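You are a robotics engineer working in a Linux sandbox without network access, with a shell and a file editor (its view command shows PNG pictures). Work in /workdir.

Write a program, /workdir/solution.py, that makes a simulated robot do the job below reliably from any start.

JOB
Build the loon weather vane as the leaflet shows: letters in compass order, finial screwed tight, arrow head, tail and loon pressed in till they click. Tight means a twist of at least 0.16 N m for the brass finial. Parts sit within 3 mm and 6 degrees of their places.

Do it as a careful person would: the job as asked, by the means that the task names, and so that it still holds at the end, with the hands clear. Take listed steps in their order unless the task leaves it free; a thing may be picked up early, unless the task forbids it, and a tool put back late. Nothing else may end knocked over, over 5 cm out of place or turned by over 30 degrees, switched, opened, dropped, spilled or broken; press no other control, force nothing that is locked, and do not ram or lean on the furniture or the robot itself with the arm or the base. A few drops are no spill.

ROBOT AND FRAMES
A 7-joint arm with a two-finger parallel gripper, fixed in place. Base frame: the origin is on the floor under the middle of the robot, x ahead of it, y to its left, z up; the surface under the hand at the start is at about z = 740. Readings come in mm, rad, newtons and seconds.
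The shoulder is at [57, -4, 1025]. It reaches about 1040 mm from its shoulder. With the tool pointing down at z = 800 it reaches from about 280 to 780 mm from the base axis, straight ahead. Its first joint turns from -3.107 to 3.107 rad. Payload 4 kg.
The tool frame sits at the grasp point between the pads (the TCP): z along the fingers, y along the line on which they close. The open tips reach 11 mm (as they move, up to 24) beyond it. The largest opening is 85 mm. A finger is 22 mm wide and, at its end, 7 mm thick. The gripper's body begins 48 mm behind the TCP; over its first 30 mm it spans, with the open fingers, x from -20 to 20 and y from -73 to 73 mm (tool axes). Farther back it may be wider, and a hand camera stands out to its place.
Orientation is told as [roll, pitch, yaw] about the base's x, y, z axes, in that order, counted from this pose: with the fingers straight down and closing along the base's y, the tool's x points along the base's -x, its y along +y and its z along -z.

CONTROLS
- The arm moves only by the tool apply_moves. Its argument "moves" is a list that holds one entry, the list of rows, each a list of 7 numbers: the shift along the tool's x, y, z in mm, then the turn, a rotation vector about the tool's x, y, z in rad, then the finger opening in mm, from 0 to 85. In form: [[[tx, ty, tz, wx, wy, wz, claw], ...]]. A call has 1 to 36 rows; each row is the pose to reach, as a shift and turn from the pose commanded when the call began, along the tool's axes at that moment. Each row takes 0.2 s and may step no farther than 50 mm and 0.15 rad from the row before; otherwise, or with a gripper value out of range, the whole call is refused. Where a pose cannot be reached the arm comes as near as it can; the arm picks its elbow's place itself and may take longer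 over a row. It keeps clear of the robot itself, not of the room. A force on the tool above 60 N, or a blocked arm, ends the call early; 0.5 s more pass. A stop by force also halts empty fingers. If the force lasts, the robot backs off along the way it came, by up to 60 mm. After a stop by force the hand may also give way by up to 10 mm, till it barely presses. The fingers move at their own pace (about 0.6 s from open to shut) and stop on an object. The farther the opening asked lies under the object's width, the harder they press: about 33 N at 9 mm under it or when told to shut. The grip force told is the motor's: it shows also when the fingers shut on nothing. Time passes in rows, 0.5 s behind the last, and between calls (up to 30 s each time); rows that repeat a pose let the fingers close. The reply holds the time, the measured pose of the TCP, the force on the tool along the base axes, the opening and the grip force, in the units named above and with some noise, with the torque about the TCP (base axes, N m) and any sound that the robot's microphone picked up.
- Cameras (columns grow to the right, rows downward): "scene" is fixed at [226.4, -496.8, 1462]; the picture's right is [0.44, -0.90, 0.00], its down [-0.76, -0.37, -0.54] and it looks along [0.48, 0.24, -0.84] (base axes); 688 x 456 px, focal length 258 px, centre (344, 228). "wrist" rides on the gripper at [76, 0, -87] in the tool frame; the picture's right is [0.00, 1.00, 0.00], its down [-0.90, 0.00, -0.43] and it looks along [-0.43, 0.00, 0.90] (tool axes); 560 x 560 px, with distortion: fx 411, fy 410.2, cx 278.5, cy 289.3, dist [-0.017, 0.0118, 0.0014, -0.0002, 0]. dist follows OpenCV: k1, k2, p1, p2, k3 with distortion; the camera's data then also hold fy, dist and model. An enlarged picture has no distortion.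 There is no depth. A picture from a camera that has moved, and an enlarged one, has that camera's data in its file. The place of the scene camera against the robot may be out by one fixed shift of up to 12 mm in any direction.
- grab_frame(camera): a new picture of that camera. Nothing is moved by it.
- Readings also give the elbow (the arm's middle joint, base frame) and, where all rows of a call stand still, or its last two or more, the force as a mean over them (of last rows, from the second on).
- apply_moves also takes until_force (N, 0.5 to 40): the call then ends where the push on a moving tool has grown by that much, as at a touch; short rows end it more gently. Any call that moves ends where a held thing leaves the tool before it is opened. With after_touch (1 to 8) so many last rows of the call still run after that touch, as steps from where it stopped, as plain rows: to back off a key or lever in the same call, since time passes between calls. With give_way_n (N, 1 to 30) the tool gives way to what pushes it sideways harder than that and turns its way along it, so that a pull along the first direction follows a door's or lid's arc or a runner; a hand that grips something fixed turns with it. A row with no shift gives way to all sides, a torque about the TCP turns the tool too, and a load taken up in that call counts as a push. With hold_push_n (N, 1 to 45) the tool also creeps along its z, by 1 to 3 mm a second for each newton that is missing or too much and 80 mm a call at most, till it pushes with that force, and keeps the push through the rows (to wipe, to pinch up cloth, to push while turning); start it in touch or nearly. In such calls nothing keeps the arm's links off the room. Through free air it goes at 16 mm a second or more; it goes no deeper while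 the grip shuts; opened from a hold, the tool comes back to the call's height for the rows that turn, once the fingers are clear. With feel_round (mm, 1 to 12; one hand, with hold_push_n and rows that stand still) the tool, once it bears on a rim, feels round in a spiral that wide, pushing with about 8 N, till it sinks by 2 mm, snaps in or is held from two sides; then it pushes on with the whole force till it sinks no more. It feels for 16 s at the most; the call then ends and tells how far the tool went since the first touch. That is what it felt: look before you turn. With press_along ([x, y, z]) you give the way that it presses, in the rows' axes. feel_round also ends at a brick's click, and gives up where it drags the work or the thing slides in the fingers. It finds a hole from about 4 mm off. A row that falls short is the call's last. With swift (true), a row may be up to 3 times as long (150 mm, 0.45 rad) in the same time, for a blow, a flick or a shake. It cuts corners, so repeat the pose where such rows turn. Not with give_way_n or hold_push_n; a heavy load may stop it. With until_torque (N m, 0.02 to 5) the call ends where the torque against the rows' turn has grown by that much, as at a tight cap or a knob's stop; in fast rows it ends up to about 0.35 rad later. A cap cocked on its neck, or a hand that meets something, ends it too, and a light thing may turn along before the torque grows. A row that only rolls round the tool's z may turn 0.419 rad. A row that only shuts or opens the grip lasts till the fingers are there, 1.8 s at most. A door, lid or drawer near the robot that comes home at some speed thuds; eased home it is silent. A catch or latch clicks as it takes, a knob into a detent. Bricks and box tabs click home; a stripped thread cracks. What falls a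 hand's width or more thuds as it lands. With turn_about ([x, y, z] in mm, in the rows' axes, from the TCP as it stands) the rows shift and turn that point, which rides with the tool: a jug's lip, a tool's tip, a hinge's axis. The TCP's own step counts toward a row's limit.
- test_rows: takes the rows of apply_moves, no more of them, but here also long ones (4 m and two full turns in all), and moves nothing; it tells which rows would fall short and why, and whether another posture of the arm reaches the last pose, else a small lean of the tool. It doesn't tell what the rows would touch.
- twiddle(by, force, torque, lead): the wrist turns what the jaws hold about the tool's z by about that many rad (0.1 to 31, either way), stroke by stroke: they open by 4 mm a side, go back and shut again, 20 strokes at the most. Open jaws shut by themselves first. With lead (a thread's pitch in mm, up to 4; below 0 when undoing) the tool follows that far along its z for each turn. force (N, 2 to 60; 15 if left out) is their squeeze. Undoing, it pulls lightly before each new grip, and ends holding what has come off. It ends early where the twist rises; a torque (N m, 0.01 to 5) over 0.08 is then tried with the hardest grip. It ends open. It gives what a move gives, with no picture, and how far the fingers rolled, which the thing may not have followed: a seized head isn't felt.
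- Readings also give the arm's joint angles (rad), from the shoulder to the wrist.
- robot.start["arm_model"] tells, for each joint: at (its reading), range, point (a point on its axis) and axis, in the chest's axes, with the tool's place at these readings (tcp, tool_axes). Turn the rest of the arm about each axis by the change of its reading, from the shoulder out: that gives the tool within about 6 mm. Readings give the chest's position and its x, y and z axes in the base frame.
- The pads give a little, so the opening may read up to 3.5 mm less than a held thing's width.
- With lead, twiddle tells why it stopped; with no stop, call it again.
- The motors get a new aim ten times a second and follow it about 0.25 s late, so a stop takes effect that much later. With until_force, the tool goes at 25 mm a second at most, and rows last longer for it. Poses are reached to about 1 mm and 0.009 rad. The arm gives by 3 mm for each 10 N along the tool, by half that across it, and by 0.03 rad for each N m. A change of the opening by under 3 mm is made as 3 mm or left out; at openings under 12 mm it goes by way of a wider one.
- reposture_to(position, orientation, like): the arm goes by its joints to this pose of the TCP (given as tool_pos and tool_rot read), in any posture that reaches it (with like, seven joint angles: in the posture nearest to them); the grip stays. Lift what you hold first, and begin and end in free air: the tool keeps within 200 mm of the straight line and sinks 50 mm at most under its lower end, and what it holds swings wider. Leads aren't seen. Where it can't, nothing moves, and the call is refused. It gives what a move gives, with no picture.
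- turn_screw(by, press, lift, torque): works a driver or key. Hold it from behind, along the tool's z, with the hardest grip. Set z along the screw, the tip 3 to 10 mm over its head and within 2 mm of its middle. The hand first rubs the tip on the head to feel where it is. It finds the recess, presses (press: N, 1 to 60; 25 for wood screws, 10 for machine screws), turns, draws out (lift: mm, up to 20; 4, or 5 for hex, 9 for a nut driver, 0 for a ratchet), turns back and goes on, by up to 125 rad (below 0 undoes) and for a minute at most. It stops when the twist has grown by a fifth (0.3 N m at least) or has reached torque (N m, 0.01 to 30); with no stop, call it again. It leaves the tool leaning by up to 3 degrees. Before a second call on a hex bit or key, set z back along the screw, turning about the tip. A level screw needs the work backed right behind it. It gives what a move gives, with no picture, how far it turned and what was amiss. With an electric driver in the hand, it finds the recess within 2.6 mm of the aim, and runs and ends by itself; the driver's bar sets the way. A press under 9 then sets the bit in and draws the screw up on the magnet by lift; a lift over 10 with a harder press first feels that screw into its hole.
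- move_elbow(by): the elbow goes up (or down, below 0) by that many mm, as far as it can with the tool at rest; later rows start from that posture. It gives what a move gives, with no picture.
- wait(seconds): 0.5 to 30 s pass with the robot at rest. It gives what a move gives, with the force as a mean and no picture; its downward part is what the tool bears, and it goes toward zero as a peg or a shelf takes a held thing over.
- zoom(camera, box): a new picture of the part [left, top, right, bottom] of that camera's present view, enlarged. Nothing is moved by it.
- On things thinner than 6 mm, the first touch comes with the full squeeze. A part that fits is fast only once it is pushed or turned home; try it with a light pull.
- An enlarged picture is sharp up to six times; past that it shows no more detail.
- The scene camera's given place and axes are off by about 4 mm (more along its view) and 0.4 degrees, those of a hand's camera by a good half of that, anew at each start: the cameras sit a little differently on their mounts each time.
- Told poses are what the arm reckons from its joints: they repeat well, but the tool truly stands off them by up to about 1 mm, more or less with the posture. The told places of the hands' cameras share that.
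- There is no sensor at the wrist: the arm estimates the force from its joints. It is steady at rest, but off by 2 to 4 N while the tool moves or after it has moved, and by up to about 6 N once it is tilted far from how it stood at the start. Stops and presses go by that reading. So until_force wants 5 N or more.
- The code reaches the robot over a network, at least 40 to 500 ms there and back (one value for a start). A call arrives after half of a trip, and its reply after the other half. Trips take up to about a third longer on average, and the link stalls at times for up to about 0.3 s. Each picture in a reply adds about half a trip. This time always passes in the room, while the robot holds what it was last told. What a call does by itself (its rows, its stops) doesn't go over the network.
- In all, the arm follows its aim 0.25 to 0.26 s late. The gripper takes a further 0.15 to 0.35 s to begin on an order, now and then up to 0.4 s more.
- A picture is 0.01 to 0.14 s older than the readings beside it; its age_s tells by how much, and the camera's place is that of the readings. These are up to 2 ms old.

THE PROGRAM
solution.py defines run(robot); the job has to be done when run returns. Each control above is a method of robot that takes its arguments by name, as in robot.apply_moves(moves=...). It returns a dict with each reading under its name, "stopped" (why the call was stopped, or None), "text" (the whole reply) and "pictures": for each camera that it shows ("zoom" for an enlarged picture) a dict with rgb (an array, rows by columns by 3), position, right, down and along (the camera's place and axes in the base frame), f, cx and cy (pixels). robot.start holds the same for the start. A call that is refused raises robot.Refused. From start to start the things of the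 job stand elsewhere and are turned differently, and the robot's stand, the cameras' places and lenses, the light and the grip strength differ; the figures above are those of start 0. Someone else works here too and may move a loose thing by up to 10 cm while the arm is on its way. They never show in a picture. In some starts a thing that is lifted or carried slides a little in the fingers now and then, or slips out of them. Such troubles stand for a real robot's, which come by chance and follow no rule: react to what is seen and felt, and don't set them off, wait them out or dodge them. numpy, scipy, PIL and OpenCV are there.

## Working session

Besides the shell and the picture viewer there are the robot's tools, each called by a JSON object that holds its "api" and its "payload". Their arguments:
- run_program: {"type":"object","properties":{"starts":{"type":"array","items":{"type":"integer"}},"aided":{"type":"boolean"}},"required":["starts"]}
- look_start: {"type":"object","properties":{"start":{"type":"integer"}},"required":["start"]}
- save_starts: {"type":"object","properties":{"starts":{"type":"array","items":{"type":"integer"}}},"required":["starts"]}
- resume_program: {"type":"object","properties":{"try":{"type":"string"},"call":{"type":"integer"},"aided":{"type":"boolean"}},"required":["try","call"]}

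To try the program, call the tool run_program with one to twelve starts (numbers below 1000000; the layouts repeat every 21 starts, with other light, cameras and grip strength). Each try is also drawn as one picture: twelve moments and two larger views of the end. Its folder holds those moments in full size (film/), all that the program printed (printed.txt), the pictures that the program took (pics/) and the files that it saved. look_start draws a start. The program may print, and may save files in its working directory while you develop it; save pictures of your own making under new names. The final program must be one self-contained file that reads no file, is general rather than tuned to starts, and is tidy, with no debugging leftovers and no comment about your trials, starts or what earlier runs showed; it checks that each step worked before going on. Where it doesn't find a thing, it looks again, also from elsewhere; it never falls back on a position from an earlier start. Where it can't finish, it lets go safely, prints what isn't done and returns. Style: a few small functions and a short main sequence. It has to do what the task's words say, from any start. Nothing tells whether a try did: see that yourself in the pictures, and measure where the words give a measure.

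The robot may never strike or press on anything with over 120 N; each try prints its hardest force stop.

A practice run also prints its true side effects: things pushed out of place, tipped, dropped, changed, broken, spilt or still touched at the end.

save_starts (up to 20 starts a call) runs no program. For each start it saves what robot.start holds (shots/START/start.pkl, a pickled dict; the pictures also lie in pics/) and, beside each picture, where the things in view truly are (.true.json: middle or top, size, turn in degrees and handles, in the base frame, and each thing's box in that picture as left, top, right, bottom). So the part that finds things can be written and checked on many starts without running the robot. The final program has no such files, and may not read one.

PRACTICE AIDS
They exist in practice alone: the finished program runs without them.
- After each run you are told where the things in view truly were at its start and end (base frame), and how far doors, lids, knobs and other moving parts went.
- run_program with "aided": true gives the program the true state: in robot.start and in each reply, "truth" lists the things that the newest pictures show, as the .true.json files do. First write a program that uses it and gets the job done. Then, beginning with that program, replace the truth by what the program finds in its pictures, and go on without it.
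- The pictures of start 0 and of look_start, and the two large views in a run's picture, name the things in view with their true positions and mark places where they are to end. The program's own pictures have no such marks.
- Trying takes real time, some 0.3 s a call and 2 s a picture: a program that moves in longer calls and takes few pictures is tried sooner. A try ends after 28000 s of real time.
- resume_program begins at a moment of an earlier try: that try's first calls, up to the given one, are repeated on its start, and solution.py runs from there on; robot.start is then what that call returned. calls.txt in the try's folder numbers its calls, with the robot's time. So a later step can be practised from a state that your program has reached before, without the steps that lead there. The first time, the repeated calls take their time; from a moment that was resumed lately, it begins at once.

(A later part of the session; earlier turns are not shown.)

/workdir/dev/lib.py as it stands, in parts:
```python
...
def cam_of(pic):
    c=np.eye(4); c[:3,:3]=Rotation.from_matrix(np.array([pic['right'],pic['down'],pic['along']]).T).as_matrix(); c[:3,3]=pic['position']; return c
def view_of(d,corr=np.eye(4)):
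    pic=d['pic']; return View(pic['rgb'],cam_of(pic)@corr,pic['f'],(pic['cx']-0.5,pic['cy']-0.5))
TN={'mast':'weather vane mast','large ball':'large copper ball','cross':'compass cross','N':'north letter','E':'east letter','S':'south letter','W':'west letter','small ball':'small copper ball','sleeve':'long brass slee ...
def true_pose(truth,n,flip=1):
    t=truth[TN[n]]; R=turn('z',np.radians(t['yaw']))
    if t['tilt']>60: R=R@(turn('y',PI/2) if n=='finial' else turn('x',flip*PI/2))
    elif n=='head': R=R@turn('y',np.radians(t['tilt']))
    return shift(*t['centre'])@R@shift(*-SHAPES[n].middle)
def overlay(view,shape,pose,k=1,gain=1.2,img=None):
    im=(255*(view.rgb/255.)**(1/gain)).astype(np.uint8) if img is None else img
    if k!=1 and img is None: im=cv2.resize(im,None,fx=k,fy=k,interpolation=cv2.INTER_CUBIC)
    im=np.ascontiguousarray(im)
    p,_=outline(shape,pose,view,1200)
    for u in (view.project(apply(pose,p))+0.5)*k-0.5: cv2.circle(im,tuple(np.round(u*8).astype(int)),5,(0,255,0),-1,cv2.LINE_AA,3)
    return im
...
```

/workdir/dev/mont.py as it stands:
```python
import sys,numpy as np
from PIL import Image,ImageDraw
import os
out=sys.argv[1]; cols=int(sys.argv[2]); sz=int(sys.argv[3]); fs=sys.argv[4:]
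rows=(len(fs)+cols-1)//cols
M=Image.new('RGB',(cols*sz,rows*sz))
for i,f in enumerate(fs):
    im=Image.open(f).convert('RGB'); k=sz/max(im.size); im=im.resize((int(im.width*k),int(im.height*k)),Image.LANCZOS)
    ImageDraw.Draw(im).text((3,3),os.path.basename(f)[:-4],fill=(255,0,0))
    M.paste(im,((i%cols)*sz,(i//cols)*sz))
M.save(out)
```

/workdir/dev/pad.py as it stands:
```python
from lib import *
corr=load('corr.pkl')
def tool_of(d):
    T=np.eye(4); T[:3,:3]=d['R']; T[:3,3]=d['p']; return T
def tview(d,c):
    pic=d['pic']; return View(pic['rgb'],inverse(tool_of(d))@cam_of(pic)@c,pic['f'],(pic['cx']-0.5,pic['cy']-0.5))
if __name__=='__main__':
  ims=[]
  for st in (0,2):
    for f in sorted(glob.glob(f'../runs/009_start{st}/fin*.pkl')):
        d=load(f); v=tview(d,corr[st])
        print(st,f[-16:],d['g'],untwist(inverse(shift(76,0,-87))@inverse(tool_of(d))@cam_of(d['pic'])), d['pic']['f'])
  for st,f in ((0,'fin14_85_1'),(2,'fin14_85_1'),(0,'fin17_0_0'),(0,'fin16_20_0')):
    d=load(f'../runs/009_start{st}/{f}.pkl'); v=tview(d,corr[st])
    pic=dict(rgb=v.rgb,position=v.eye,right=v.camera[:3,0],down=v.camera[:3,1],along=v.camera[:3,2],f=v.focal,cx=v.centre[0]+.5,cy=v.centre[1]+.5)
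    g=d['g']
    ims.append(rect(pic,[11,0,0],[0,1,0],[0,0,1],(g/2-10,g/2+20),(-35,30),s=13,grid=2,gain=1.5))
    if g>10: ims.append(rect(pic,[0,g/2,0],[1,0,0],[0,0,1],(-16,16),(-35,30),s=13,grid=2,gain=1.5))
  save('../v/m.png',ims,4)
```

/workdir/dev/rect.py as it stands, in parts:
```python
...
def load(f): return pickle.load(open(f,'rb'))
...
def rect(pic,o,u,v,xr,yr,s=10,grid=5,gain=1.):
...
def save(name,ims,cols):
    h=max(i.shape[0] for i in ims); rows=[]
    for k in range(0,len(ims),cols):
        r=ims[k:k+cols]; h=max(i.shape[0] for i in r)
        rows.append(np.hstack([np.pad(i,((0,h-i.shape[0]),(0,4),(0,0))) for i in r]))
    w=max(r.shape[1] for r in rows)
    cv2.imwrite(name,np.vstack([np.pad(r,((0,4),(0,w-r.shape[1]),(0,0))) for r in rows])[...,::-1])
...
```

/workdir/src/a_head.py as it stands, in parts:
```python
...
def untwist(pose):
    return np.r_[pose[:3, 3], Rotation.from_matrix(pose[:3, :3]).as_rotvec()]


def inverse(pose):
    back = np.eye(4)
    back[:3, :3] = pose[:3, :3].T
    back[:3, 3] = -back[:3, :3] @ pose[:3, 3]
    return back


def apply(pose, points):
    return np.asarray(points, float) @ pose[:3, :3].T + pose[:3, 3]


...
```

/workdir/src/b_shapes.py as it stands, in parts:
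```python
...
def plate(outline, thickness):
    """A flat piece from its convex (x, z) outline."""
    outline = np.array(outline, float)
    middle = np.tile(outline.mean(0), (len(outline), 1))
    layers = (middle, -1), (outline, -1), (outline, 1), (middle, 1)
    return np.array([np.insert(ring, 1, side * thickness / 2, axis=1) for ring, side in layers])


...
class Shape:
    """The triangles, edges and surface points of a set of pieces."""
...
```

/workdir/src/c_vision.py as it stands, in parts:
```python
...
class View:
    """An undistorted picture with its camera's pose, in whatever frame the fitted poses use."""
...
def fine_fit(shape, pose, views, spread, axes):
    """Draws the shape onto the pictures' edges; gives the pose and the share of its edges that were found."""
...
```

View /workdir/v/m.png

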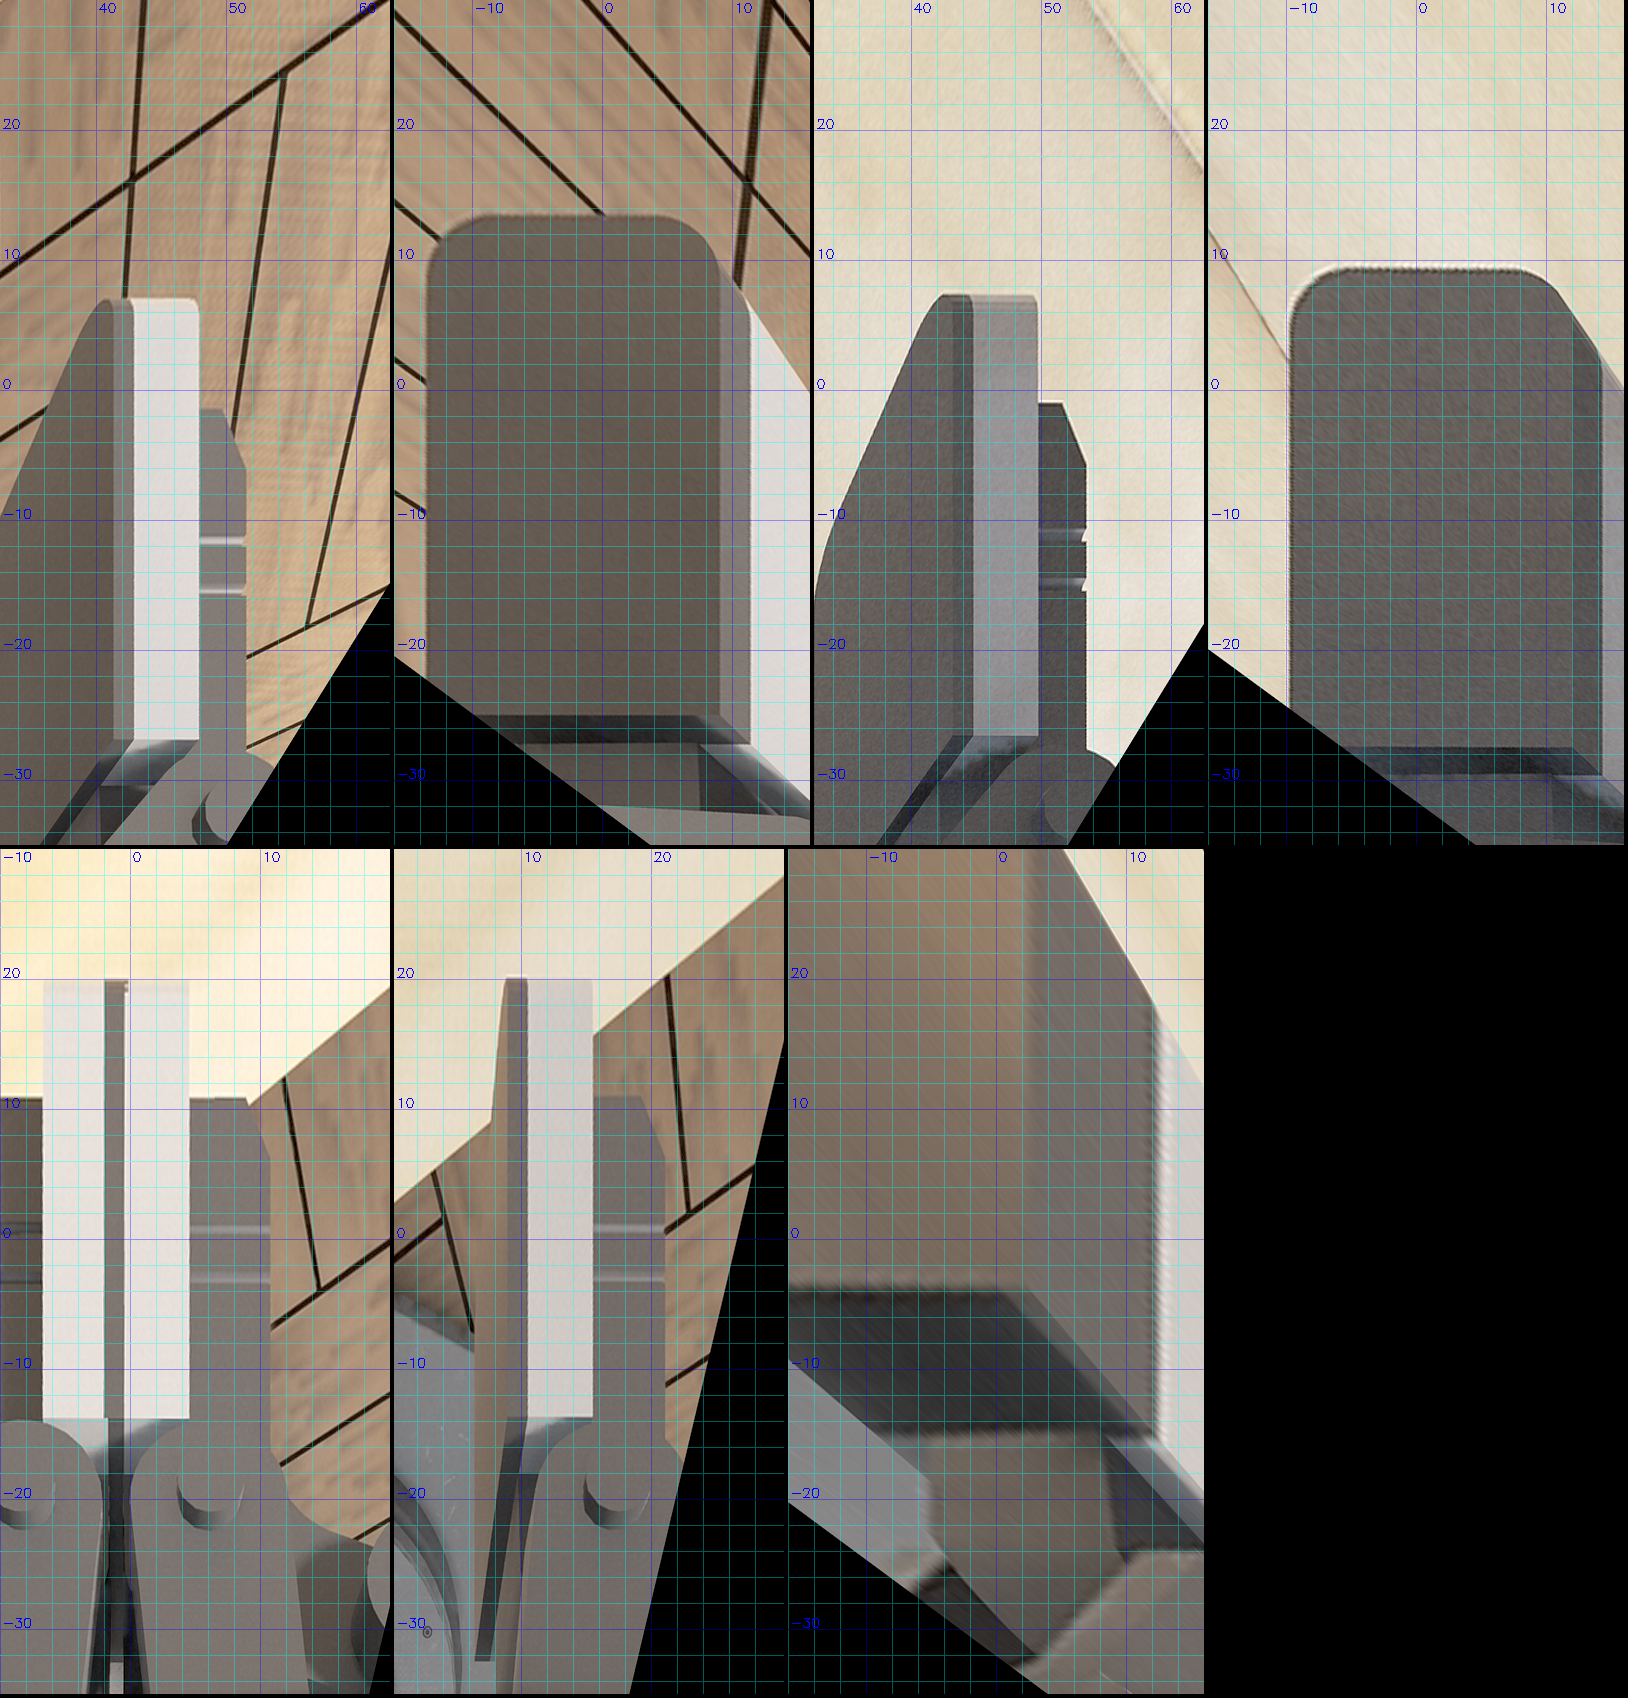

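```bash
cd /workdir/dev && cat > pad2.py <<'EOF'
from pad import *
from scipy.optimize import least_squares, minimize
def pads(g,tip,r=4.8,L=37.5,rub=1.5,al=5.0,w=11):
    a=np.linspace(0,PI/2,6)
    corner=np.c_[w-r+r*np.cos(a),tip-r+r*np.sin(a)]
    o=np.r_[[[w,tip-L]],corner,corner[::-1]*[-1,1],[[-w,tip-L]]]
    P=[]
    for s in (1,-1):
        P+=[plate(o,rub)+[0,s*(g/2+rub/2),0],plate(o,al)+[0,s*(g/2+rub+al/2),0]]
    return Shape(P)
if __name__=='__main__':
  ims=[]
  for st in (0,2,13,11):
    for k,g,tip in ((14,85,11),(18,85,11),(15,50,20)):
        ds=[load(f'../runs/009_start{st}/fin{k}_{g}_{s}.pkl') for s in (1,-1)]
        vs=[tview(d,np.eye(4)) for d in ds]
        vs[1]=View(vs[1].rgb,vs[0].camera,vs[1].focal,vs[1].centre)
        sh=pads(ds[0]['g'],tip)
        P,q=fit(sh,np.eye(4),vs,[4,4,4,0,0,0]); P,q=fine_fit(sh,P,vs,np.array([3,3,3,.01,.01,.01]),np.eye(3)); P,q=fine_fit(sh,P,vs,np.array([3,3,3,.01,.01,.01]),np.eye(3))
        C=inverse(vs[0].camera)@inverse(P)@vs[0].camera
        print(st,g,round(q,2),untwist(C)*[1,1,1,1000,1000,1000],'multi',untwist(corr[st])*[1,1,1,1000,1000,1000], 'true cam',(inverse(P)@vs[0].camera)[:3,3])
        if k==14: ims+=[overlay(v,sh,P) for v in vs]
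  save('../v/m.png',ims[:6],3)
EOF
python pad2.py
```

```text
0 85 0.94 [1.153 0.984 0.658 1.536 3.162 2.104] multi [0.111 1.133 0.61  1.379 2.909 3.864] true cam [ 74.384   0.273 -86.737]
0 85 0.94 [1.167 1.022 0.816 1.72  3.076 2.192] multi [0.111 1.133 0.61  1.379 2.909 3.864] true cam [ 74.283   0.287 -86.61 ]
0 50 0.89 [ 1.22   1.261 -0.468  0.947  3.381  2.055] multi [0.111 1.133 0.61  1.379 2.909 3.864] true cam [ 74.58    0.252 -87.892]
2 85 0.94 [-1.435 -0.939 -1.888 -0.052 -1.744 -0.578] multi [-0.622 -1.344 -1.996 -2.243 -2.406  3.204] true cam [ 77.006  -0.726 -88.266]
2 85 0.94 [-1.448 -1.019 -2.139 -0.46  -1.646 -0.554] multi [-0.622 -1.344 -1.996 -2.243 -2.406  3.204] true cam [ 77.186  -0.739 -88.458]
2 50 0.91 [-1.44  -0.475 -2.811  0.188 -1.76  -0.555] multi [-0.622 -1.344 -1.996 -2.243 -2.406  3.204] true cam [ 76.984  -0.731 -89.299]
13 85 0.91 [ 0.46  -2.012  0.403  0.496  3.423 -5.34 ] multi [ 0.366 -1.332  0.246 -0.366  2.813 -3.598] true cam [ 76.61    0.334 -85.828]
13 85 0.9 [ 0.432 -1.991  0.389  0.796  3.335 -5.218] multi [ 0.366 -1.332  0.246 -0.366  2.813 -3.598] true cam [ 76.52    0.359 -85.886]
13 50 0.9 [ 0.46  -1.611 -0.361  0.339  3.101 -4.779] multi [ 0.366 -1.332  0.246 -0.366  2.813 -3.598] true cam [ 76.501   0.387 -86.727]
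11 85 0.95 [-0.099 -0.27   1.282 -3.722  0.544  3.445] multi [-0.458  0.25   1.593 -4.525  1.357  2.708] true cam [ 74.546  -0.155 -85.951]
11 85 0.94 [-0.098 -0.253  1.448 -3.795  0.61   3.707] multi [-0.458  0.25   1.593 -4.525  1.357  2.708] true cam [ 74.46   -0.155 -85.809]
11 50 0.9 [-0.079 -0.006 -0.026 -4.256  0.359  3.741] multi [-0.458  0.25   1.593 -4.525  1.357  2.708] true cam [ 74.871  -0.135 -87.246]
```

View /workdir/v/m.png

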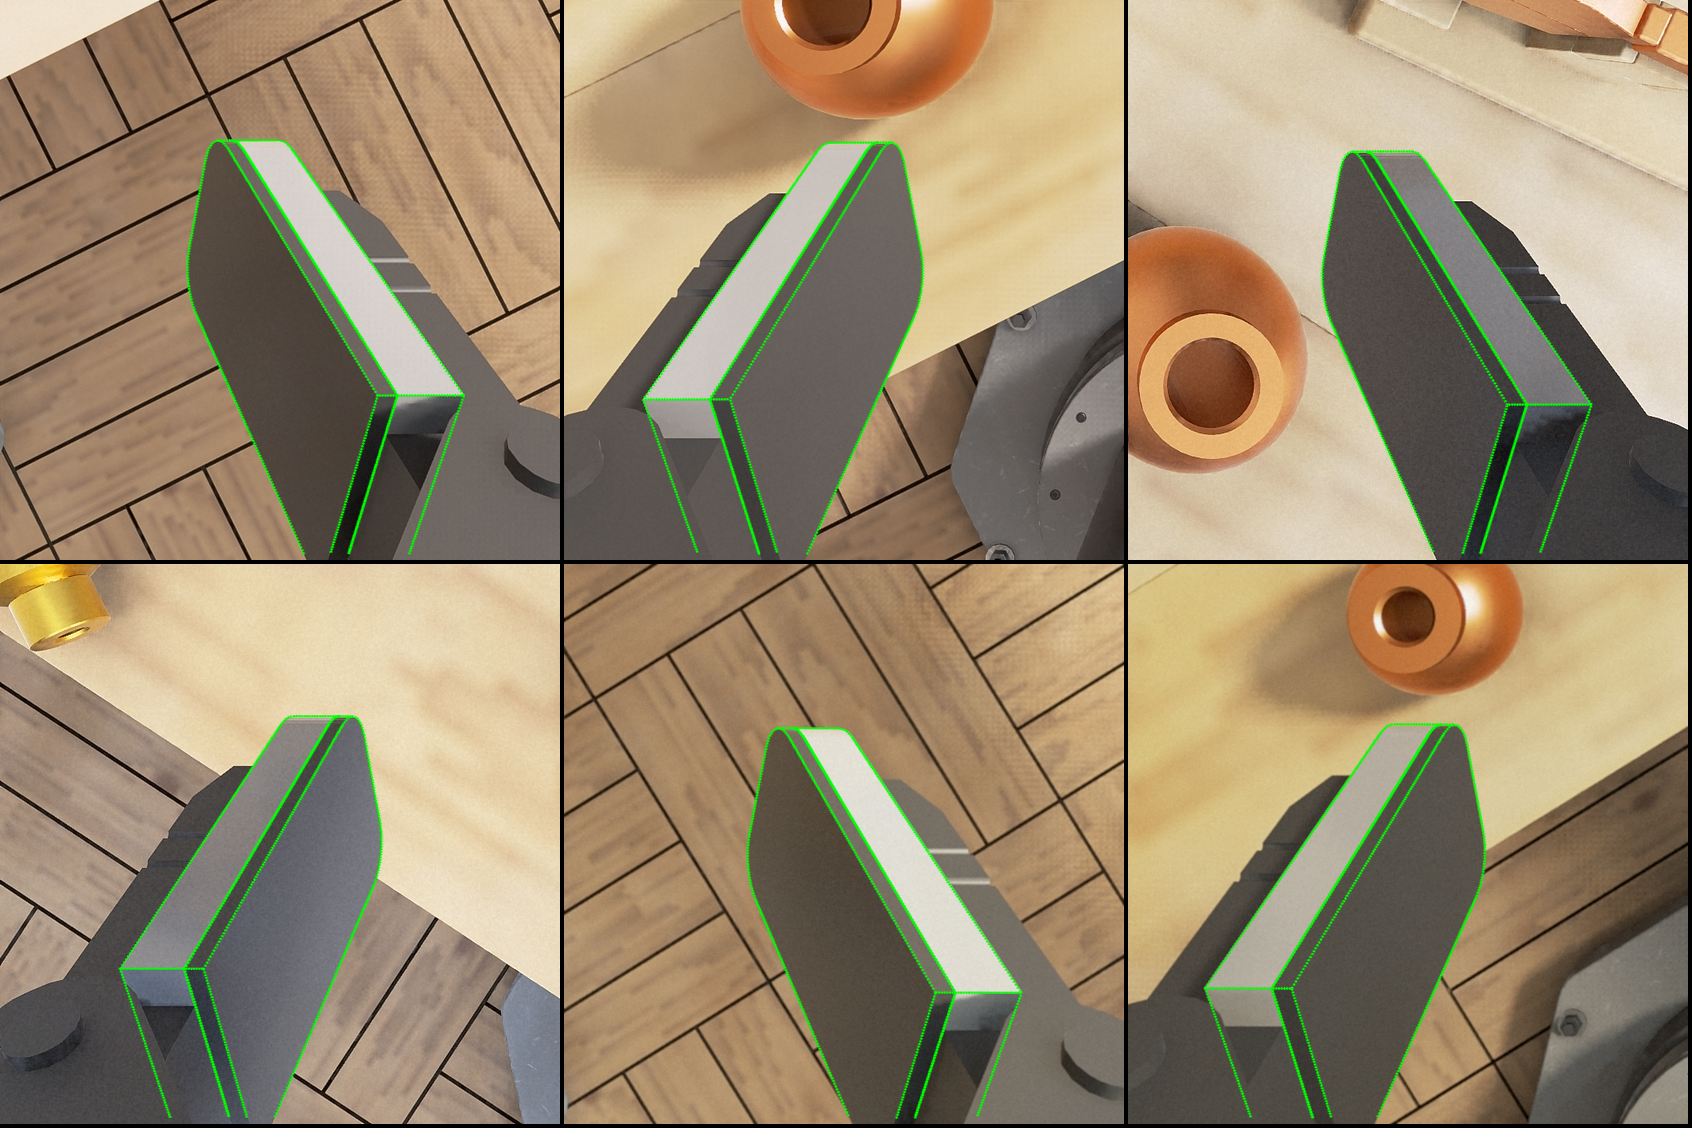

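```bash
cd /workdir/dev && cat > pad3.py <<'EOF'
from pad import *
for st in (0,2,13,11):
    print(st)
    print(np.array([(inverse(tool_of(d))@cam_of(d['pic']))[:3,3] for d in [load(f'../runs/009_start{st}/cal{k}.pkl') for k in range(14)]]).T.round(1))
for st in range(20):
    s=load(f'../shots/{st}/start.pkl'); T=np.eye(4); T[:3,:3]=Rotation.from_euler('xyz',s['tool_rot']).as_matrix()@np.diag([-1.,1,-1]); T[:3,3]=s['tool_pos']
    p=s['pictures']['wrist']; print(st,untwist(inverse(T)@cam_of(p)),p['f'],p.get('fy'),p['cx'],p['cy'])
EOF
python pad3.py
```

```text
0
[[ 75.6  75.   75.6  76.   76.8  76.5  76.3  76.2  74.9  75.2  75.1  75.3  75.6  75.7]
 [  0.8  -0.1  -1.1  -0.6   0.6   0.9  -0.1   0.3  -1.   -0.1   0.5  -0.6  -1.3  -0.5]
 [-86.8 -86.5 -87.1 -86.9 -86.9 -86.7 -86.6 -86.3 -86.9 -87.3 -85.8 -86.9 -87.3 -87.3]]
2
[[ 76.7  75.6  75.1  74.9  75.9  75.5  75.   74.9  75.3  76.1  76.5  75.3  75.   75.1]
 [ -0.2   1.1   0.7  -0.9  -1.1  -1.1  -0.4  -0.3   0.6   0.7   0.1   0.6   0.8   0.9]
 [-86.7 -86.7 -87.6 -87.2 -87.1 -87.  -87.3 -87.3 -87.  -86.6 -86.8 -86.8 -86.8 -86.9]]
13
[[ 76.4  75.1  74.1  75.3  76.5  76.5  75.4  74.5  74.4  75.6  76.1  74.7  75.1  74.9]
 [  0.6   0.9  -0.1  -0.9  -0.7  -0.2  -1.   -0.1   0.1   0.5   0.8  -0.4  -0.4   0.4]
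 [-86.4 -86.8 -86.2 -86.5 -86.8 -86.6 -87.  -87.1 -87.2 -87.  -86.9 -85.9 -86.7 -87.2]]
11
[[ 76.5  75.2  74.7  75.9  77.   76.9  75.8  76.   74.8  75.7  75.9  75.1  74.8  75.1]
 [  0.7   0.9   0.2  -1.4  -0.4  -0.2  -1.1  -1.   -0.3   0.7   1.5   0.4  -0.2  -0.1]
 [-86.6 -87.3 -87.1 -87.  -86.7 -87.  -87.  -87.2 -87.3 -87.1 -86.9 -86.3 -87.4 -87.6]]
0 [ 75.7     0.6   -86.8    -0.351  -0.35    1.542] 411.0 410.2 278.5 289.3
1 [ 75.7    -0.8   -86.8    -0.349  -0.348   1.542] 411.0 410.2 278.5 289.3
2 [ 75.8    -0.8   -87.     -0.349  -0.348   1.544] 411.0 410.2 278.5 289.3
3 [ 75.5    -0.8   -86.7    -0.349  -0.349   1.542] 411.0 410.2 278.5 289.3
4 [ 75.     -0.1   -86.7    -0.349  -0.348   1.542] 411.0 410.2 278.5 289.3
5 [ 76.     -0.526 -86.901  -0.35   -0.35    1.541] 411.0 410.2 278.5 289.3
6 [ 76.374  -0.847 -86.845  -0.351  -0.348   1.541] 411.0 410.2 278.5 289.3
7 [ 74.8     0.15  -87.     -0.349  -0.349   1.543] 411.0 410.2 278.5 289.3
8 [ 75.426  -0.149 -87.051  -0.348  -0.348   1.543] 411.0 410.2 278.5 289.3
9 [ 75.4     0.424 -86.699  -0.346  -0.35    1.542] 411.0 410.2 278.5 289.3
10 [ 76.102  -0.748 -86.6    -0.349  -0.349   1.543] 411.0 410.2 278.5 289.3
11 [ 76.7     0.1   -86.9    -0.349  -0.35    1.543] 411.0 410.2 278.5 289.3
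12 [ 75.8    -0.674 -86.799  -0.35   -0.348   1.54 ] 411.0 410.2 278.5 289.3
13 [ 76.101   0.474 -87.101  -0.35   -0.346   1.543] 411.0 410.2 278.5 289.3
14 [ 75.872  -0.527 -86.748  -0.347  -0.35    1.543] 411.0 410.2 278.5 289.3
15 [ 75.5    -0.727 -86.702  -0.349  -0.351   1.542] 411.0 410.2 278.5 289.3
16 [ 76.2    -0.3   -86.9    -0.349  -0.348   1.542] 411.0 410.2 278.5 289.3
17 [ 76.201   0.548 -86.9    -0.348  -0.349   1.541] 411.0 410.2 278.5 289.3
18 [ 75.2     0.7   -86.6    -0.35   -0.348   1.543] 411.0 410.2 278.5 289.3
19 [ 75.659  -0.726 -86.773  -0.352  -0.35    1.542] 411.0 410.2 278.5 289.3
```

```bash
cd /workdir/dev && cat > pad4.py <<'EOF'
from pad import *
from scipy.optimize import least_squares
M=np.array([75.6,0,-86.9])
for st in (0,2,13,11):
    ds=[load(f'../runs/009_start{st}/cal{k}.pkl') for k in range(14)]
    print(st); print(np.array([d['pic']['position']-apply(tool_of(d),M) for d in ds]).T.round(1))
for r in ('006_start0','007_start2','008_start2'):
  print(r)
  for f in sorted(glob.glob(f'../runs/{r}/*.pkl'),key=os.path.getmtime)[::3]:
    d=load(f)
    e=d['pic']['position']-apply(tool_of(d),M)
    if np.linalg.norm(e)<10: print('  ',os.path.basename(f),d['p'],e.round(1))
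EOF
python pad4.py
```

```text
0
[[-0.3  0.1  0.5 -0.1  0.1  0.6  0.5  0.9 -0.1  0.2  0.6  0.   0.4  0.2]
 [ 0.8  0.5  1.   0.7  1.3  1.2  0.5  0.3  1.2  0.6  0.7  0.7  1.3  0.5]
 [-0.1 -0.4  0.2 -0.   0.2 -0.1  0.1 -0.2 -0.3  0.1 -0.9  0.   0.3  0.4]]
2
[[-0.1 -0.6 -0.1 -0.7 -0.4 -0.1 -0.2 -0.1  0.   0.1 -0.3  0.1  0.   0.1]
 [-1.1 -0.9 -0.9 -0.9 -1.1 -1.1 -0.8 -0.8 -0.7 -0.9 -0.7 -0.7 -1.  -1. ]
 [-0.  -0.2  0.6  0.2  0.3  0.1 -0.  -0.  -0.   0.  -0.4 -0.  -0.4 -0.3]]
13
[[-0.9 -0.8 -1.2 -0.7 -0.9 -0.4 -0.8 -0.9 -1.1 -0.5 -0.6 -0.7 -0.1 -0.9]
 [ 0.4  0.7  0.8  0.5  0.7  0.8  0.6  0.6  0.6  0.1  0.7  0.9  0.5  0.1]
 [-0.4 -0.1 -0.8 -0.4 -0.  -0.2  0.  -0.3 -0.3  0.1 -0.2 -0.8 -0.4 -0. ]]
11
[[-1.1 -1.  -0.9 -1.2 -1.4 -1.1 -1.  -0.9 -0.9 -0.6 -1.3 -0.5 -0.9 -0.7]
 [-0.2  0.  -0.3  0.7  0.5  0.6  0.4  0.4  0.2 -0.3  0.7 -0.4  0.1  0.1]
 [-0.2  0.4  0.1  0.1 -0.   0.2  0.2  0.5 -0.   0.2 -0.1 -0.5  0.1  0.4]]
006_start0
   s_side.pkl [ 470.9   70.8 1094.6] [-0.1  0.7 -0.1]
   e_side.pkl [492.9 206.7 891.6] [ 0.1  1.  -0.3]
   cross_top.pkl [566.9 150.3 898.6] [0.1 0.8 0.1]
   cross_end1.pkl [566.9 150.3 898.6] [0.3 0.9 0.5]
   cross_side.pkl [488.3 194.6 862.7] [-0.   0.8 -0.4]
   fin_top.pkl [318.4  59.2 872.5] [0.1 1.1 0.4]
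   large_top.pkl [ 348.8 -167.2  883.4] [0.1 1.  0.1]
   small_side.pkl [ 362.2 -565.6  877.4] [ 0.6  1.1 -0.3]
   white_top.pkl [ 426.6 -243.5  862.8] [ 0.6  0.5 -0.3]
   gure_side.pkl [ 507.1 -228.2  858.1] [ 0.6  0.6 -0.2]
   gure_top.pkl [ 454.2 -502.5  952.7] [ 0.5  0.3 -0.4]
   shaft_top0.pkl [ 655.6 -517.5  943.4] [ 0.2  0.6 -0.2]
   shaft_top3.pkl [ 580.3 -403.5  873.1] [1.  0.9 0.1]
   shaft_side1.pkl [ 580.3 -403.5  873.1] [ 1.2  0.6 -0.3]
007_start2
   head_side.pkl [ 350.1  399.9 1099.8] [-0.1 -0.6 -0.1]
   shaft_side.pkl [ 350.1  399.9 1099.8] [-0.2 -0.6 -0.1]
   shaft_side2.pkl [ 350.1  399.9 1099.8] [-0.2 -0.6 -0.1]
   s_grip.pkl [334.8 404.7 810.3] [ 0.1 -0.7 -0.1]
   s_obl.pkl [441.2 450.1 899.3] [-0.1 -0.4 -0.2]
   n_held.pkl [334.8 475.9 901.3] [-0.  -0.8 -0.2]
   w_pre.pkl [335.3 543.9 871.8] [ 0.1 -0.9 -0.1]
   w_flat.pkl [453.4 561.9 843.2] [ 0.3 -0.2 -0.7]
   e_grip.pkl [335.1 614.2 810.4] [-0.1 -0.6  0. ]
   e_obl.pkl [520.4 490.9 899.5] [-0.1 -0.6  0.1]
   head_held.pkl [464.8 -44.6 894. ] [-0.1 -0.7  0.1]
   gure_pre.pkl [ 638.2  325.5 1018.1] [ 0.  -1.   0.2]
   gure_flat.pkl [643.  391.5 876.6] [-0.2 -0.7 -0.3]
   tail_grip.pkl [680.9 384.  778.5] [ 0.2 -0.8  0.2]
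   tail_flat.pkl [684.9 378.5 844.7] [ 0.2 -2.  -0.3]
008_start2
   head_side.pkl [ 349.8  399.7 1099.8] [-0.1 -0.5  0. ]
   shaft_side.pkl [505.   39.6 875.8] [-0.2 -0.6 -0.1]
   shaft_side2.pkl [505.   39.6 875.8] [-0.  -0.7  0.1]
   n_side.pkl [253.7 474.9 884.2] [-0.  -0.4 -0.1]
   head_pre.pkl [465.9 -52.  875.4] [-0.4 -0.8 -0.4]
   head_flat.pkl [ 412.6 -164.8  853.2] [ 0.  -0.5  0.1]
   gure_grip.pkl [451.6  45.  826.3] [ 0.  -0.8 -0.2]
   gure_obl.pkl [ 501.2 -219.8  839.7] [-0.3 -0.7  0. ]
   tail_held.pkl [437.6 137.7 905.5] [-0.4 -0.9 -0.2]
   tail_obl.pkl [ 457.1 -302.7  859.2] [-0.2 -0.8 -0.6]
```

```bash
cd /workdir/dev && cat > cal2.py <<'EOF'
from pad2 import *
M=np.array([75.6,0,-86.9])
mounts={}
for st,n in ((0,'large ball'),(2,'large ball'),(13,'small ball'),(11,'small ball')):
    ds=[load(f'../runs/009_start{st}/fin14_85_{s}.pkl') for s in (1,-1)]
    vs=[tview(d,np.eye(4)) for d in ds]
    vs[1]=View(vs[1].rgb,vs[0].camera,vs[1].focal,vs[1].centre)
    sh=pads(ds[0]['g'],11)
    P,q=fit(sh,np.eye(4),vs,[4,4,4,0,0,0])
    for _ in range(2): P,q=fine_fit(sh,P,vs,np.array([3,3,3,.01,.01,.01]),np.eye(3))
    mount=inverse(P)@vs[0].camera; mounts[st]=mount
    told=vs[0].camera.copy(); told[:3,3]=M
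    sh=SHAPES[n]; A=[];B=[]
    for k in range(14):
        d=load(f'../runs/009_start{st}/cal{k}.pkl'); v=view_of(d)
        P=true_pose(d['truth'],n)
        P2,q=fit(sh,P,[v],[6,6,0,0,0,0]); P2,q=fit(sh,P2,[v],[3,3,3,0,0,0])
        c=apply(P2,sh.middle); loc=apply(inverse(v.camera),c)
        A.append((tool_of(d)@mount,loc)); B.append((v.camera@inverse(told)@mount,loc))
    c0=apply(P,sh.middle)
    for name,obs in (('tool',A),('cam',B)):
        def res(x):
            r=[]
            for cam,loc in obs:
                l=apply(inverse(cam),c0+x); r.append(np.r_[(l[:2]/l[2]-loc[:2]/loc[2])*l[2],(l[2]-loc[2])*0.15])
            return np.concatenate(r)
        s=least_squares(res,np.zeros(3)); r=s.fun.reshape(-1,3)/[1,1,.15]
        print(st,name,s.x,'mean',r.mean(0),'sd',r.std(0))
pickle.dump(mounts,open('mounts.pkl','wb'))
EOF
python cal2.py
```

```text
0 tool [-0.538  0.203  0.975] mean [-0.001  0.136 -0.278] sd [0.384 0.216 0.336]
0 cam [0.15  0.877 0.417] mean [-0.214  0.095  0.229] sd [0.155 0.16  0.28 ]
2 tool [0.382 0.256 0.366] mean [ 0.123 -0.003  0.427] sd [0.169 0.274 0.246]
2 cam [ 0.252 -0.404 -0.015] mean [-0.09   0.033  0.794] sd [0.115 0.185 0.136]
13 tool [-0.084 -0.146  0.006] mean [0.031 0.102 0.143] sd [0.224 0.211 0.556]
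13 cam [-0.86   0.799 -0.459] mean [-0.127  0.142  0.31 ] sd [0.109 0.224 0.505]
11 tool [0.082 0.1   0.127] mean [ 0.159 -0.105 -0.132] sd [0.248 0.183 0.677]
11 cam [-0.602  0.16  -0.311] mean [-0.072 -0.02   0.42 ] sd [0.128 0.137 0.582]
```

```bash
cd /workdir && python - <<'EOF'
import json,numpy as np,glob
t=json.load(open('shots/0/pics/000_scene.true.json'))
L=t if isinstance(t,list) else t['things']
for x in L: print({k:v for k,v in x.items() if k!='box'})
EOF
python dev/mont.py v/m.png 4 480 shots/{0..19}/pics/000_scene.png; python - <<'EOF'
from PIL import Image
im=Image.open('/workdir/v/m.png'); o=Image.new('RGB',(1920,5*320))
for r in range(5): o.paste(im.crop((0,r*480,1920,r*480+320)),(0,r*320))
o.save('/workdir/v/m.png')
EOF
```

```text
{'name': 'weather vane mast', 'centre': [612.0, -186.0, 858.0], 'size': [160.0, 160.0, 237.0], 'yaw': -98.0, 'tilt': 0, 'foot_top_z': [740.0, 977.0]}
{'name': 'large copper ball', 'centre': [378.0, -157.0, 765.0], 'size': [53.0, 51.0, 51.0], 'yaw': 32.0, 'tilt': 0, 'foot_top_z': [740.0, 791.0]}
{'name': 'compass cross', 'centre': [588.0, 171.0, 750.0], 'size': [216.0, 216.0, 20.0], 'yaw': 76.0, 'tilt': 0, 'foot_top_z': [740.0, 760.0]}
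{'name': 'north letter', 'centre': [397.0, 62.0, 780.0], 'size': [34.0, 9.0, 61.0], 'yaw': -87.0, 'tilt': 0, 'foot_top_z': [750.0, 811.0]}
{'name': 'east letter', 'centre': [390.0, 202.0, 780.0], 'size': [34.0, 9.0, 61.0], 'yaw': -87.0, 'tilt': 0, 'foot_top_z': [750.0, 811.0]}
{'name': 'south letter', 'centre': [401.0, -8.0, 780.0], 'size': [34.0, 9.0, 61.0], 'yaw': -87.0, 'tilt': 0, 'foot_top_z': [750.0, 811.0]}
{'name': 'west letter', 'centre': [394.0, 132.0, 781.0], 'size': [46.0, 9.0, 62.0], 'yaw': -87.0, 'tilt': 0, 'foot_top_z': [750.0, 812.0]}
{'name': 'small copper ball', 'centre': [391.0, -573.0, 758.0], 'size': [38.0, 36.0, 35.0], 'yaw': 127.0, 'tilt': 0, 'foot_top_z': [740.0, 775.0]}
{'name': 'long brass sleeve', 'centre': [349.0, -644.0, 761.0], 'size': [20.0, 20.0, 41.0], 'yaw': -143.0, 'tilt': 0, 'foot_top_z': [740.0, 781.0]}
{'name': 'arrow shaft', 'centre': [671.0, -542.0, 754.0], 'size': [290.0, 24.0, 28.0], 'yaw': 123.0, 'tilt': 0, 'foot_top_z': [740.0, 768.0]}
{'name': 'white bearing ring', 'centre': [456.0, -236.0, 744.0], 'size': [22.0, 22.0, 9.0], 'yaw': -138.0, 'tilt': 0, 'foot_top_z': [740.0, 749.0]}
{'name': 'brass finial', 'centre': [321.0, 89.0, 754.0], 'size': [28.0, 28.0, 46.0], 'yaw': 122.0, 'tilt': 91, 'foot_top_z': [740.0, 768.0]}
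{'name': 'arrow head', 'centre': [472.0, -619.0, 777.0], 'size': [66.0, 10.0, 45.0], 'yaw': -97.0, 'tilt': 2, 'foot_top_z': [753.0, 801.0]}
{'name': 'loon figure', 'centre': [485.0, -507.0, 804.0], 'size': [94.0, 12.0, 65.0], 'yaw': -97.0, 'tilt': 0, 'foot_top_z': [772.0, 837.0]}
{'name': 'arrow tail', 'centre': [499.0, -394.0, 776.0], 'size': [76.0, 10.0, 50.0], 'yaw': -97.0, 'tilt': 0, 'foot_top_z': [751.0, 801.0]}
{'name': 'letter holder', 'centre': [395.0, 97.0, 752.0], 'size': [270.0, 44.0, 25.0], 'yaw': -87.0, 'tilt': 0, 'foot_top_z': [740.0, 765.0]}
```

View /workdir/v/m.png

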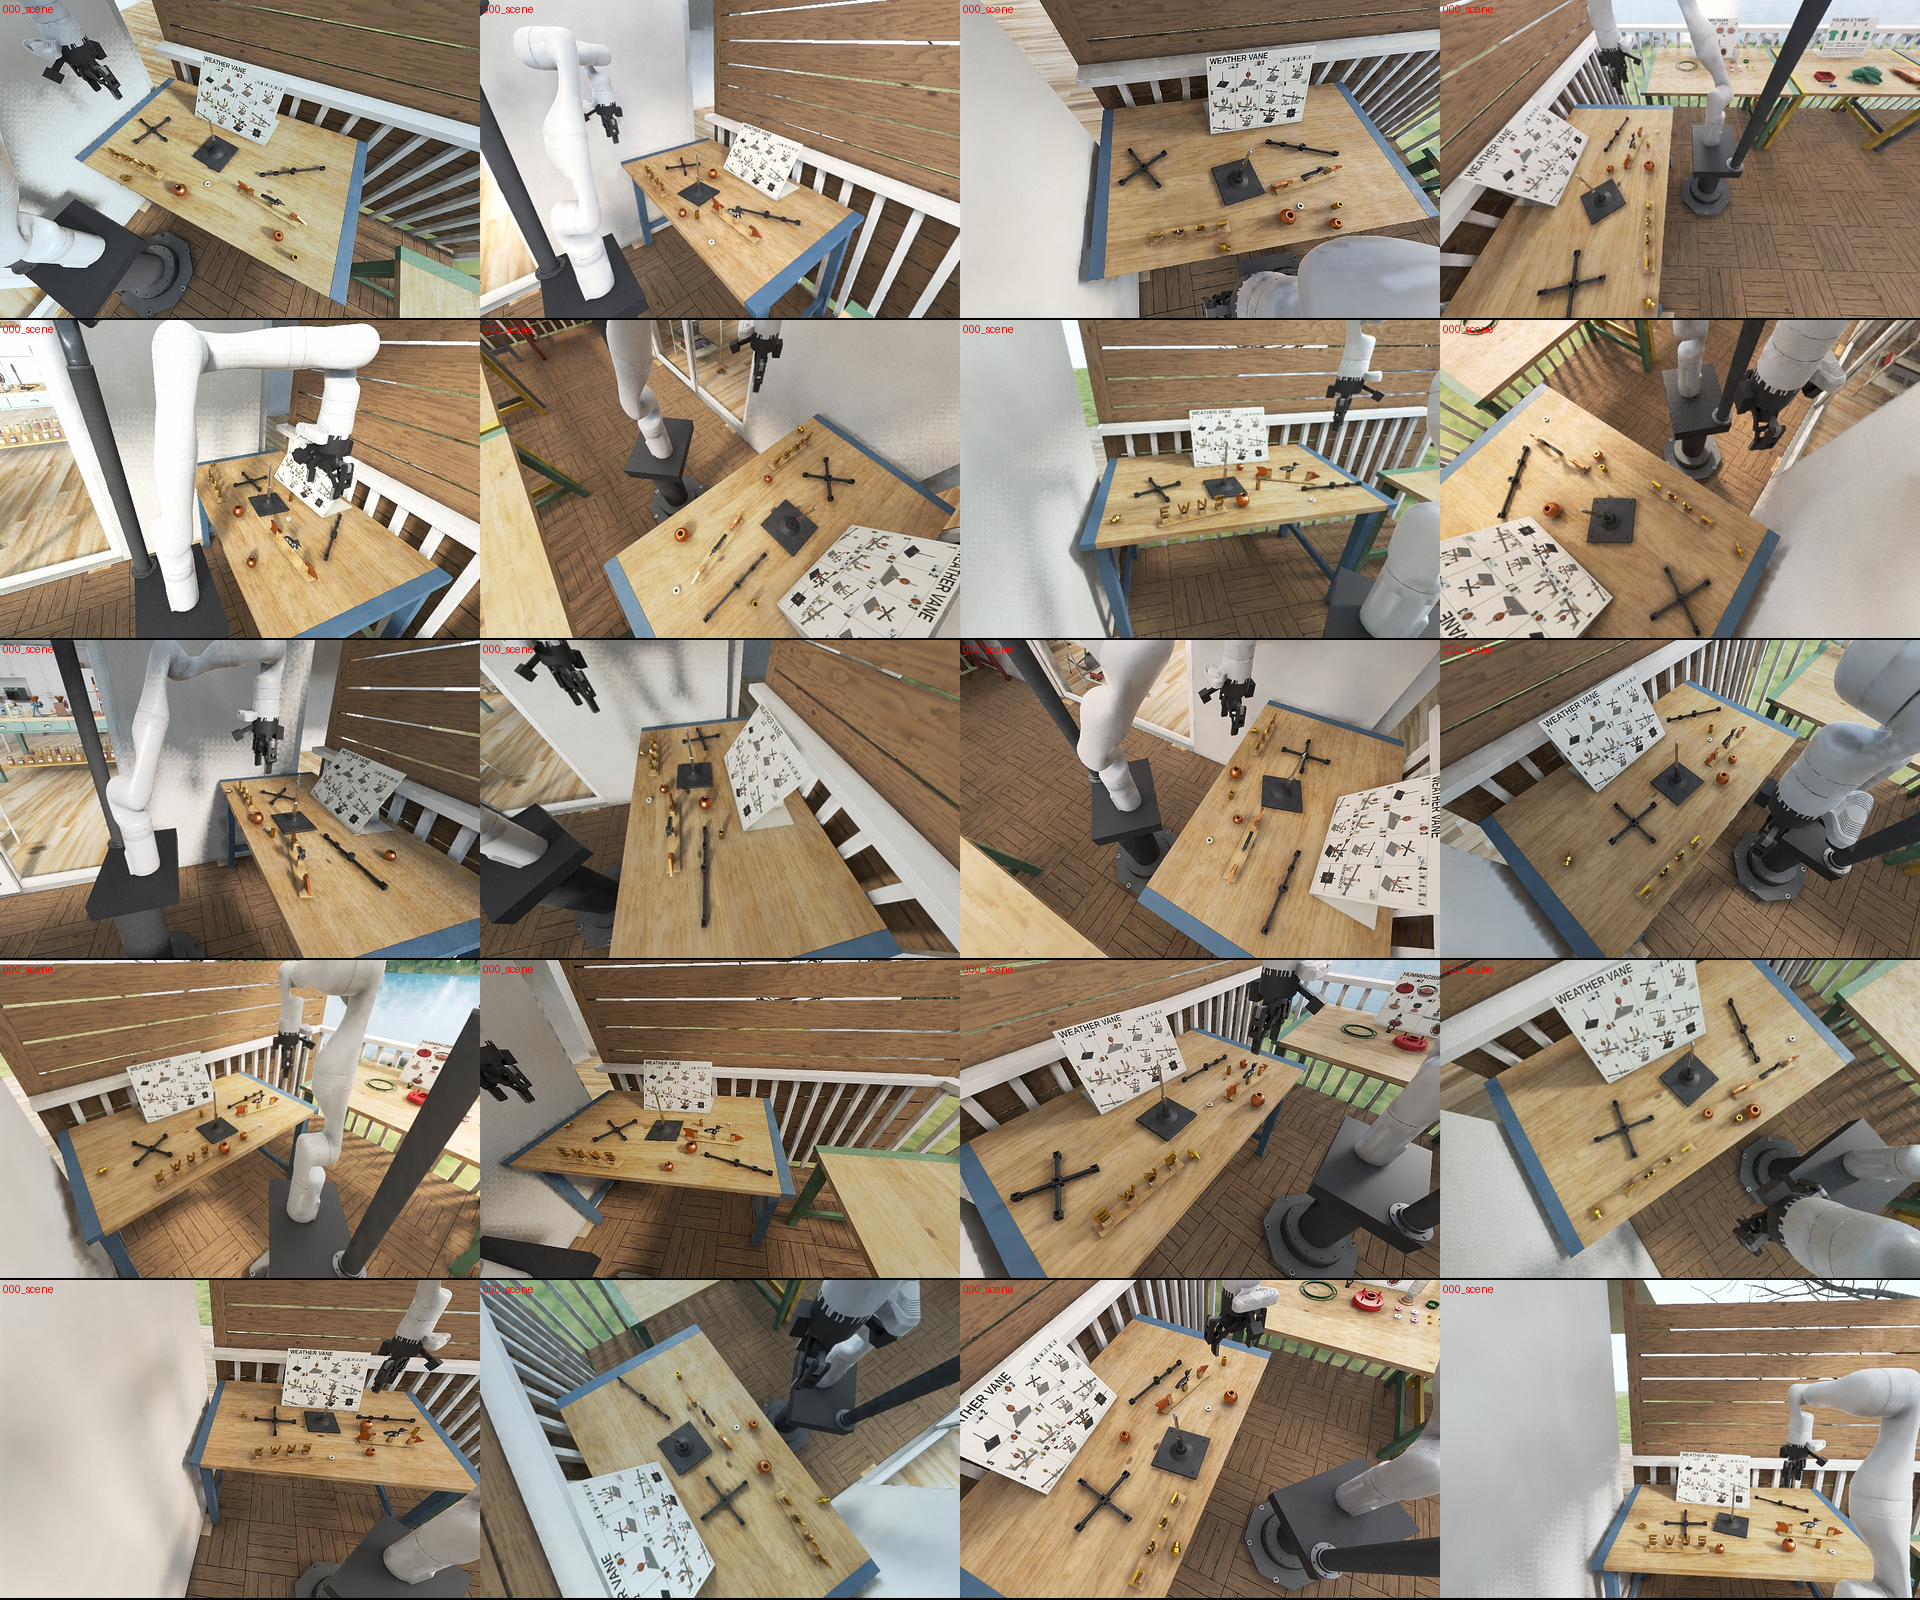

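```bash
cd /workdir/dev && cat > lay.py <<'EOF'
from lib import *
import json
def truth_of(st):
    T={}
    for c in ('scene','wrist'):
        t=json.load(open(f'/workdir/shots/{st}/pics/000_{c}.true.json'))
        for x in (t if isinstance(t,list) else t['things']): T[x['name']]=x
    return T
if __name__=='__main__':
  ims=[]
  for st in range(20):
    T=truth_of(st); s=load(f'/workdir/shots/{st}/start.pkl')
    extra=[n for n in T if n not in TN.values()]
    print(st,len(T),[(n,T[n]['centre'],T[n]['yaw']) for n in extra if 'letter holder'!=n], T['weather vane mast']['centre'][:2],T['weather vane mast']['yaw'])
    im=rect(s['pictures']['scene'],[0,0,740],[0,-1,0],[1,0,0],(-1100,1100),(-100,1300),s=0.22,grid=100000)
    im=np.ascontiguousarray(im)
    for r in (0,733): cv2.circle(im,(int(1100*.22),int(1240*.22)),max(3,int(r*.22)),(255,0,0),1)
    cv2.putText(im,str(st),(5,20),0,0.7,(255,0,0),2)
    ims.append(im)
  save('../v/m.png',ims,4)
EOF
python lay.py
```

```text
0 16 [] [612.0, -186.0] -98.0
1 16 [] [600.0, 229.0] -78.0
2 16 [] [492.0, 305.0] 98.0
3 16 [('ornament holder', [492.0, 76.0, 763.0], -99.0)] [583.0, 379.0] -142.0
4 16 [('ornament holder', [472.0, 25.0, 763.0], -87.0)] [543.0, 340.0] 175.0
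5 16 [] [642.0, -297.0] 49.0
6 16 [('ornament holder', [448.0, -557.0, 763.0], -157.0)] [657.0, -330.0] -132.0
7 16 [] [448.0, 528.0] -12.0
8 16 [('ornament holder', [572.0, -133.0, 763.0], -107.0)] [684.0, 129.0] -90.0
9 16 [] [643.0, -234.0] 39.0
10 16 [('ornament holder', [435.0, -300.0, 763.0], -135.0)] [668.0, -127.0] 63.0
11 16 [] [559.0, 277.0] -93.0
12 15 [] [427.0, -421.0] -46.0
13 15 [] [679.0, -135.0] -86.0
14 16 [('ornament holder', [541.0, -58.0, 763.0], -95.0)] [665.0, 298.0] 92.0
15 16 [] [632.0, 298.0] 99.0
16 16 [('ornament holder', [329.0, -477.0, 763.0], -135.0)] [611.0, -356.0] -43.0
17 16 [('ornament holder', [490.0, 296.0, 763.0], -40.0)] [562.0, 415.0] 139.0
18 16 [('ornament holder', [645.0, 346.0, 763.0], -61.0)] [397.0, 439.0] 51.0
19 16 [('ornament holder', [334.0, -544.0, 763.0], -140.0)] [615.0, -344.0] 28.0
```

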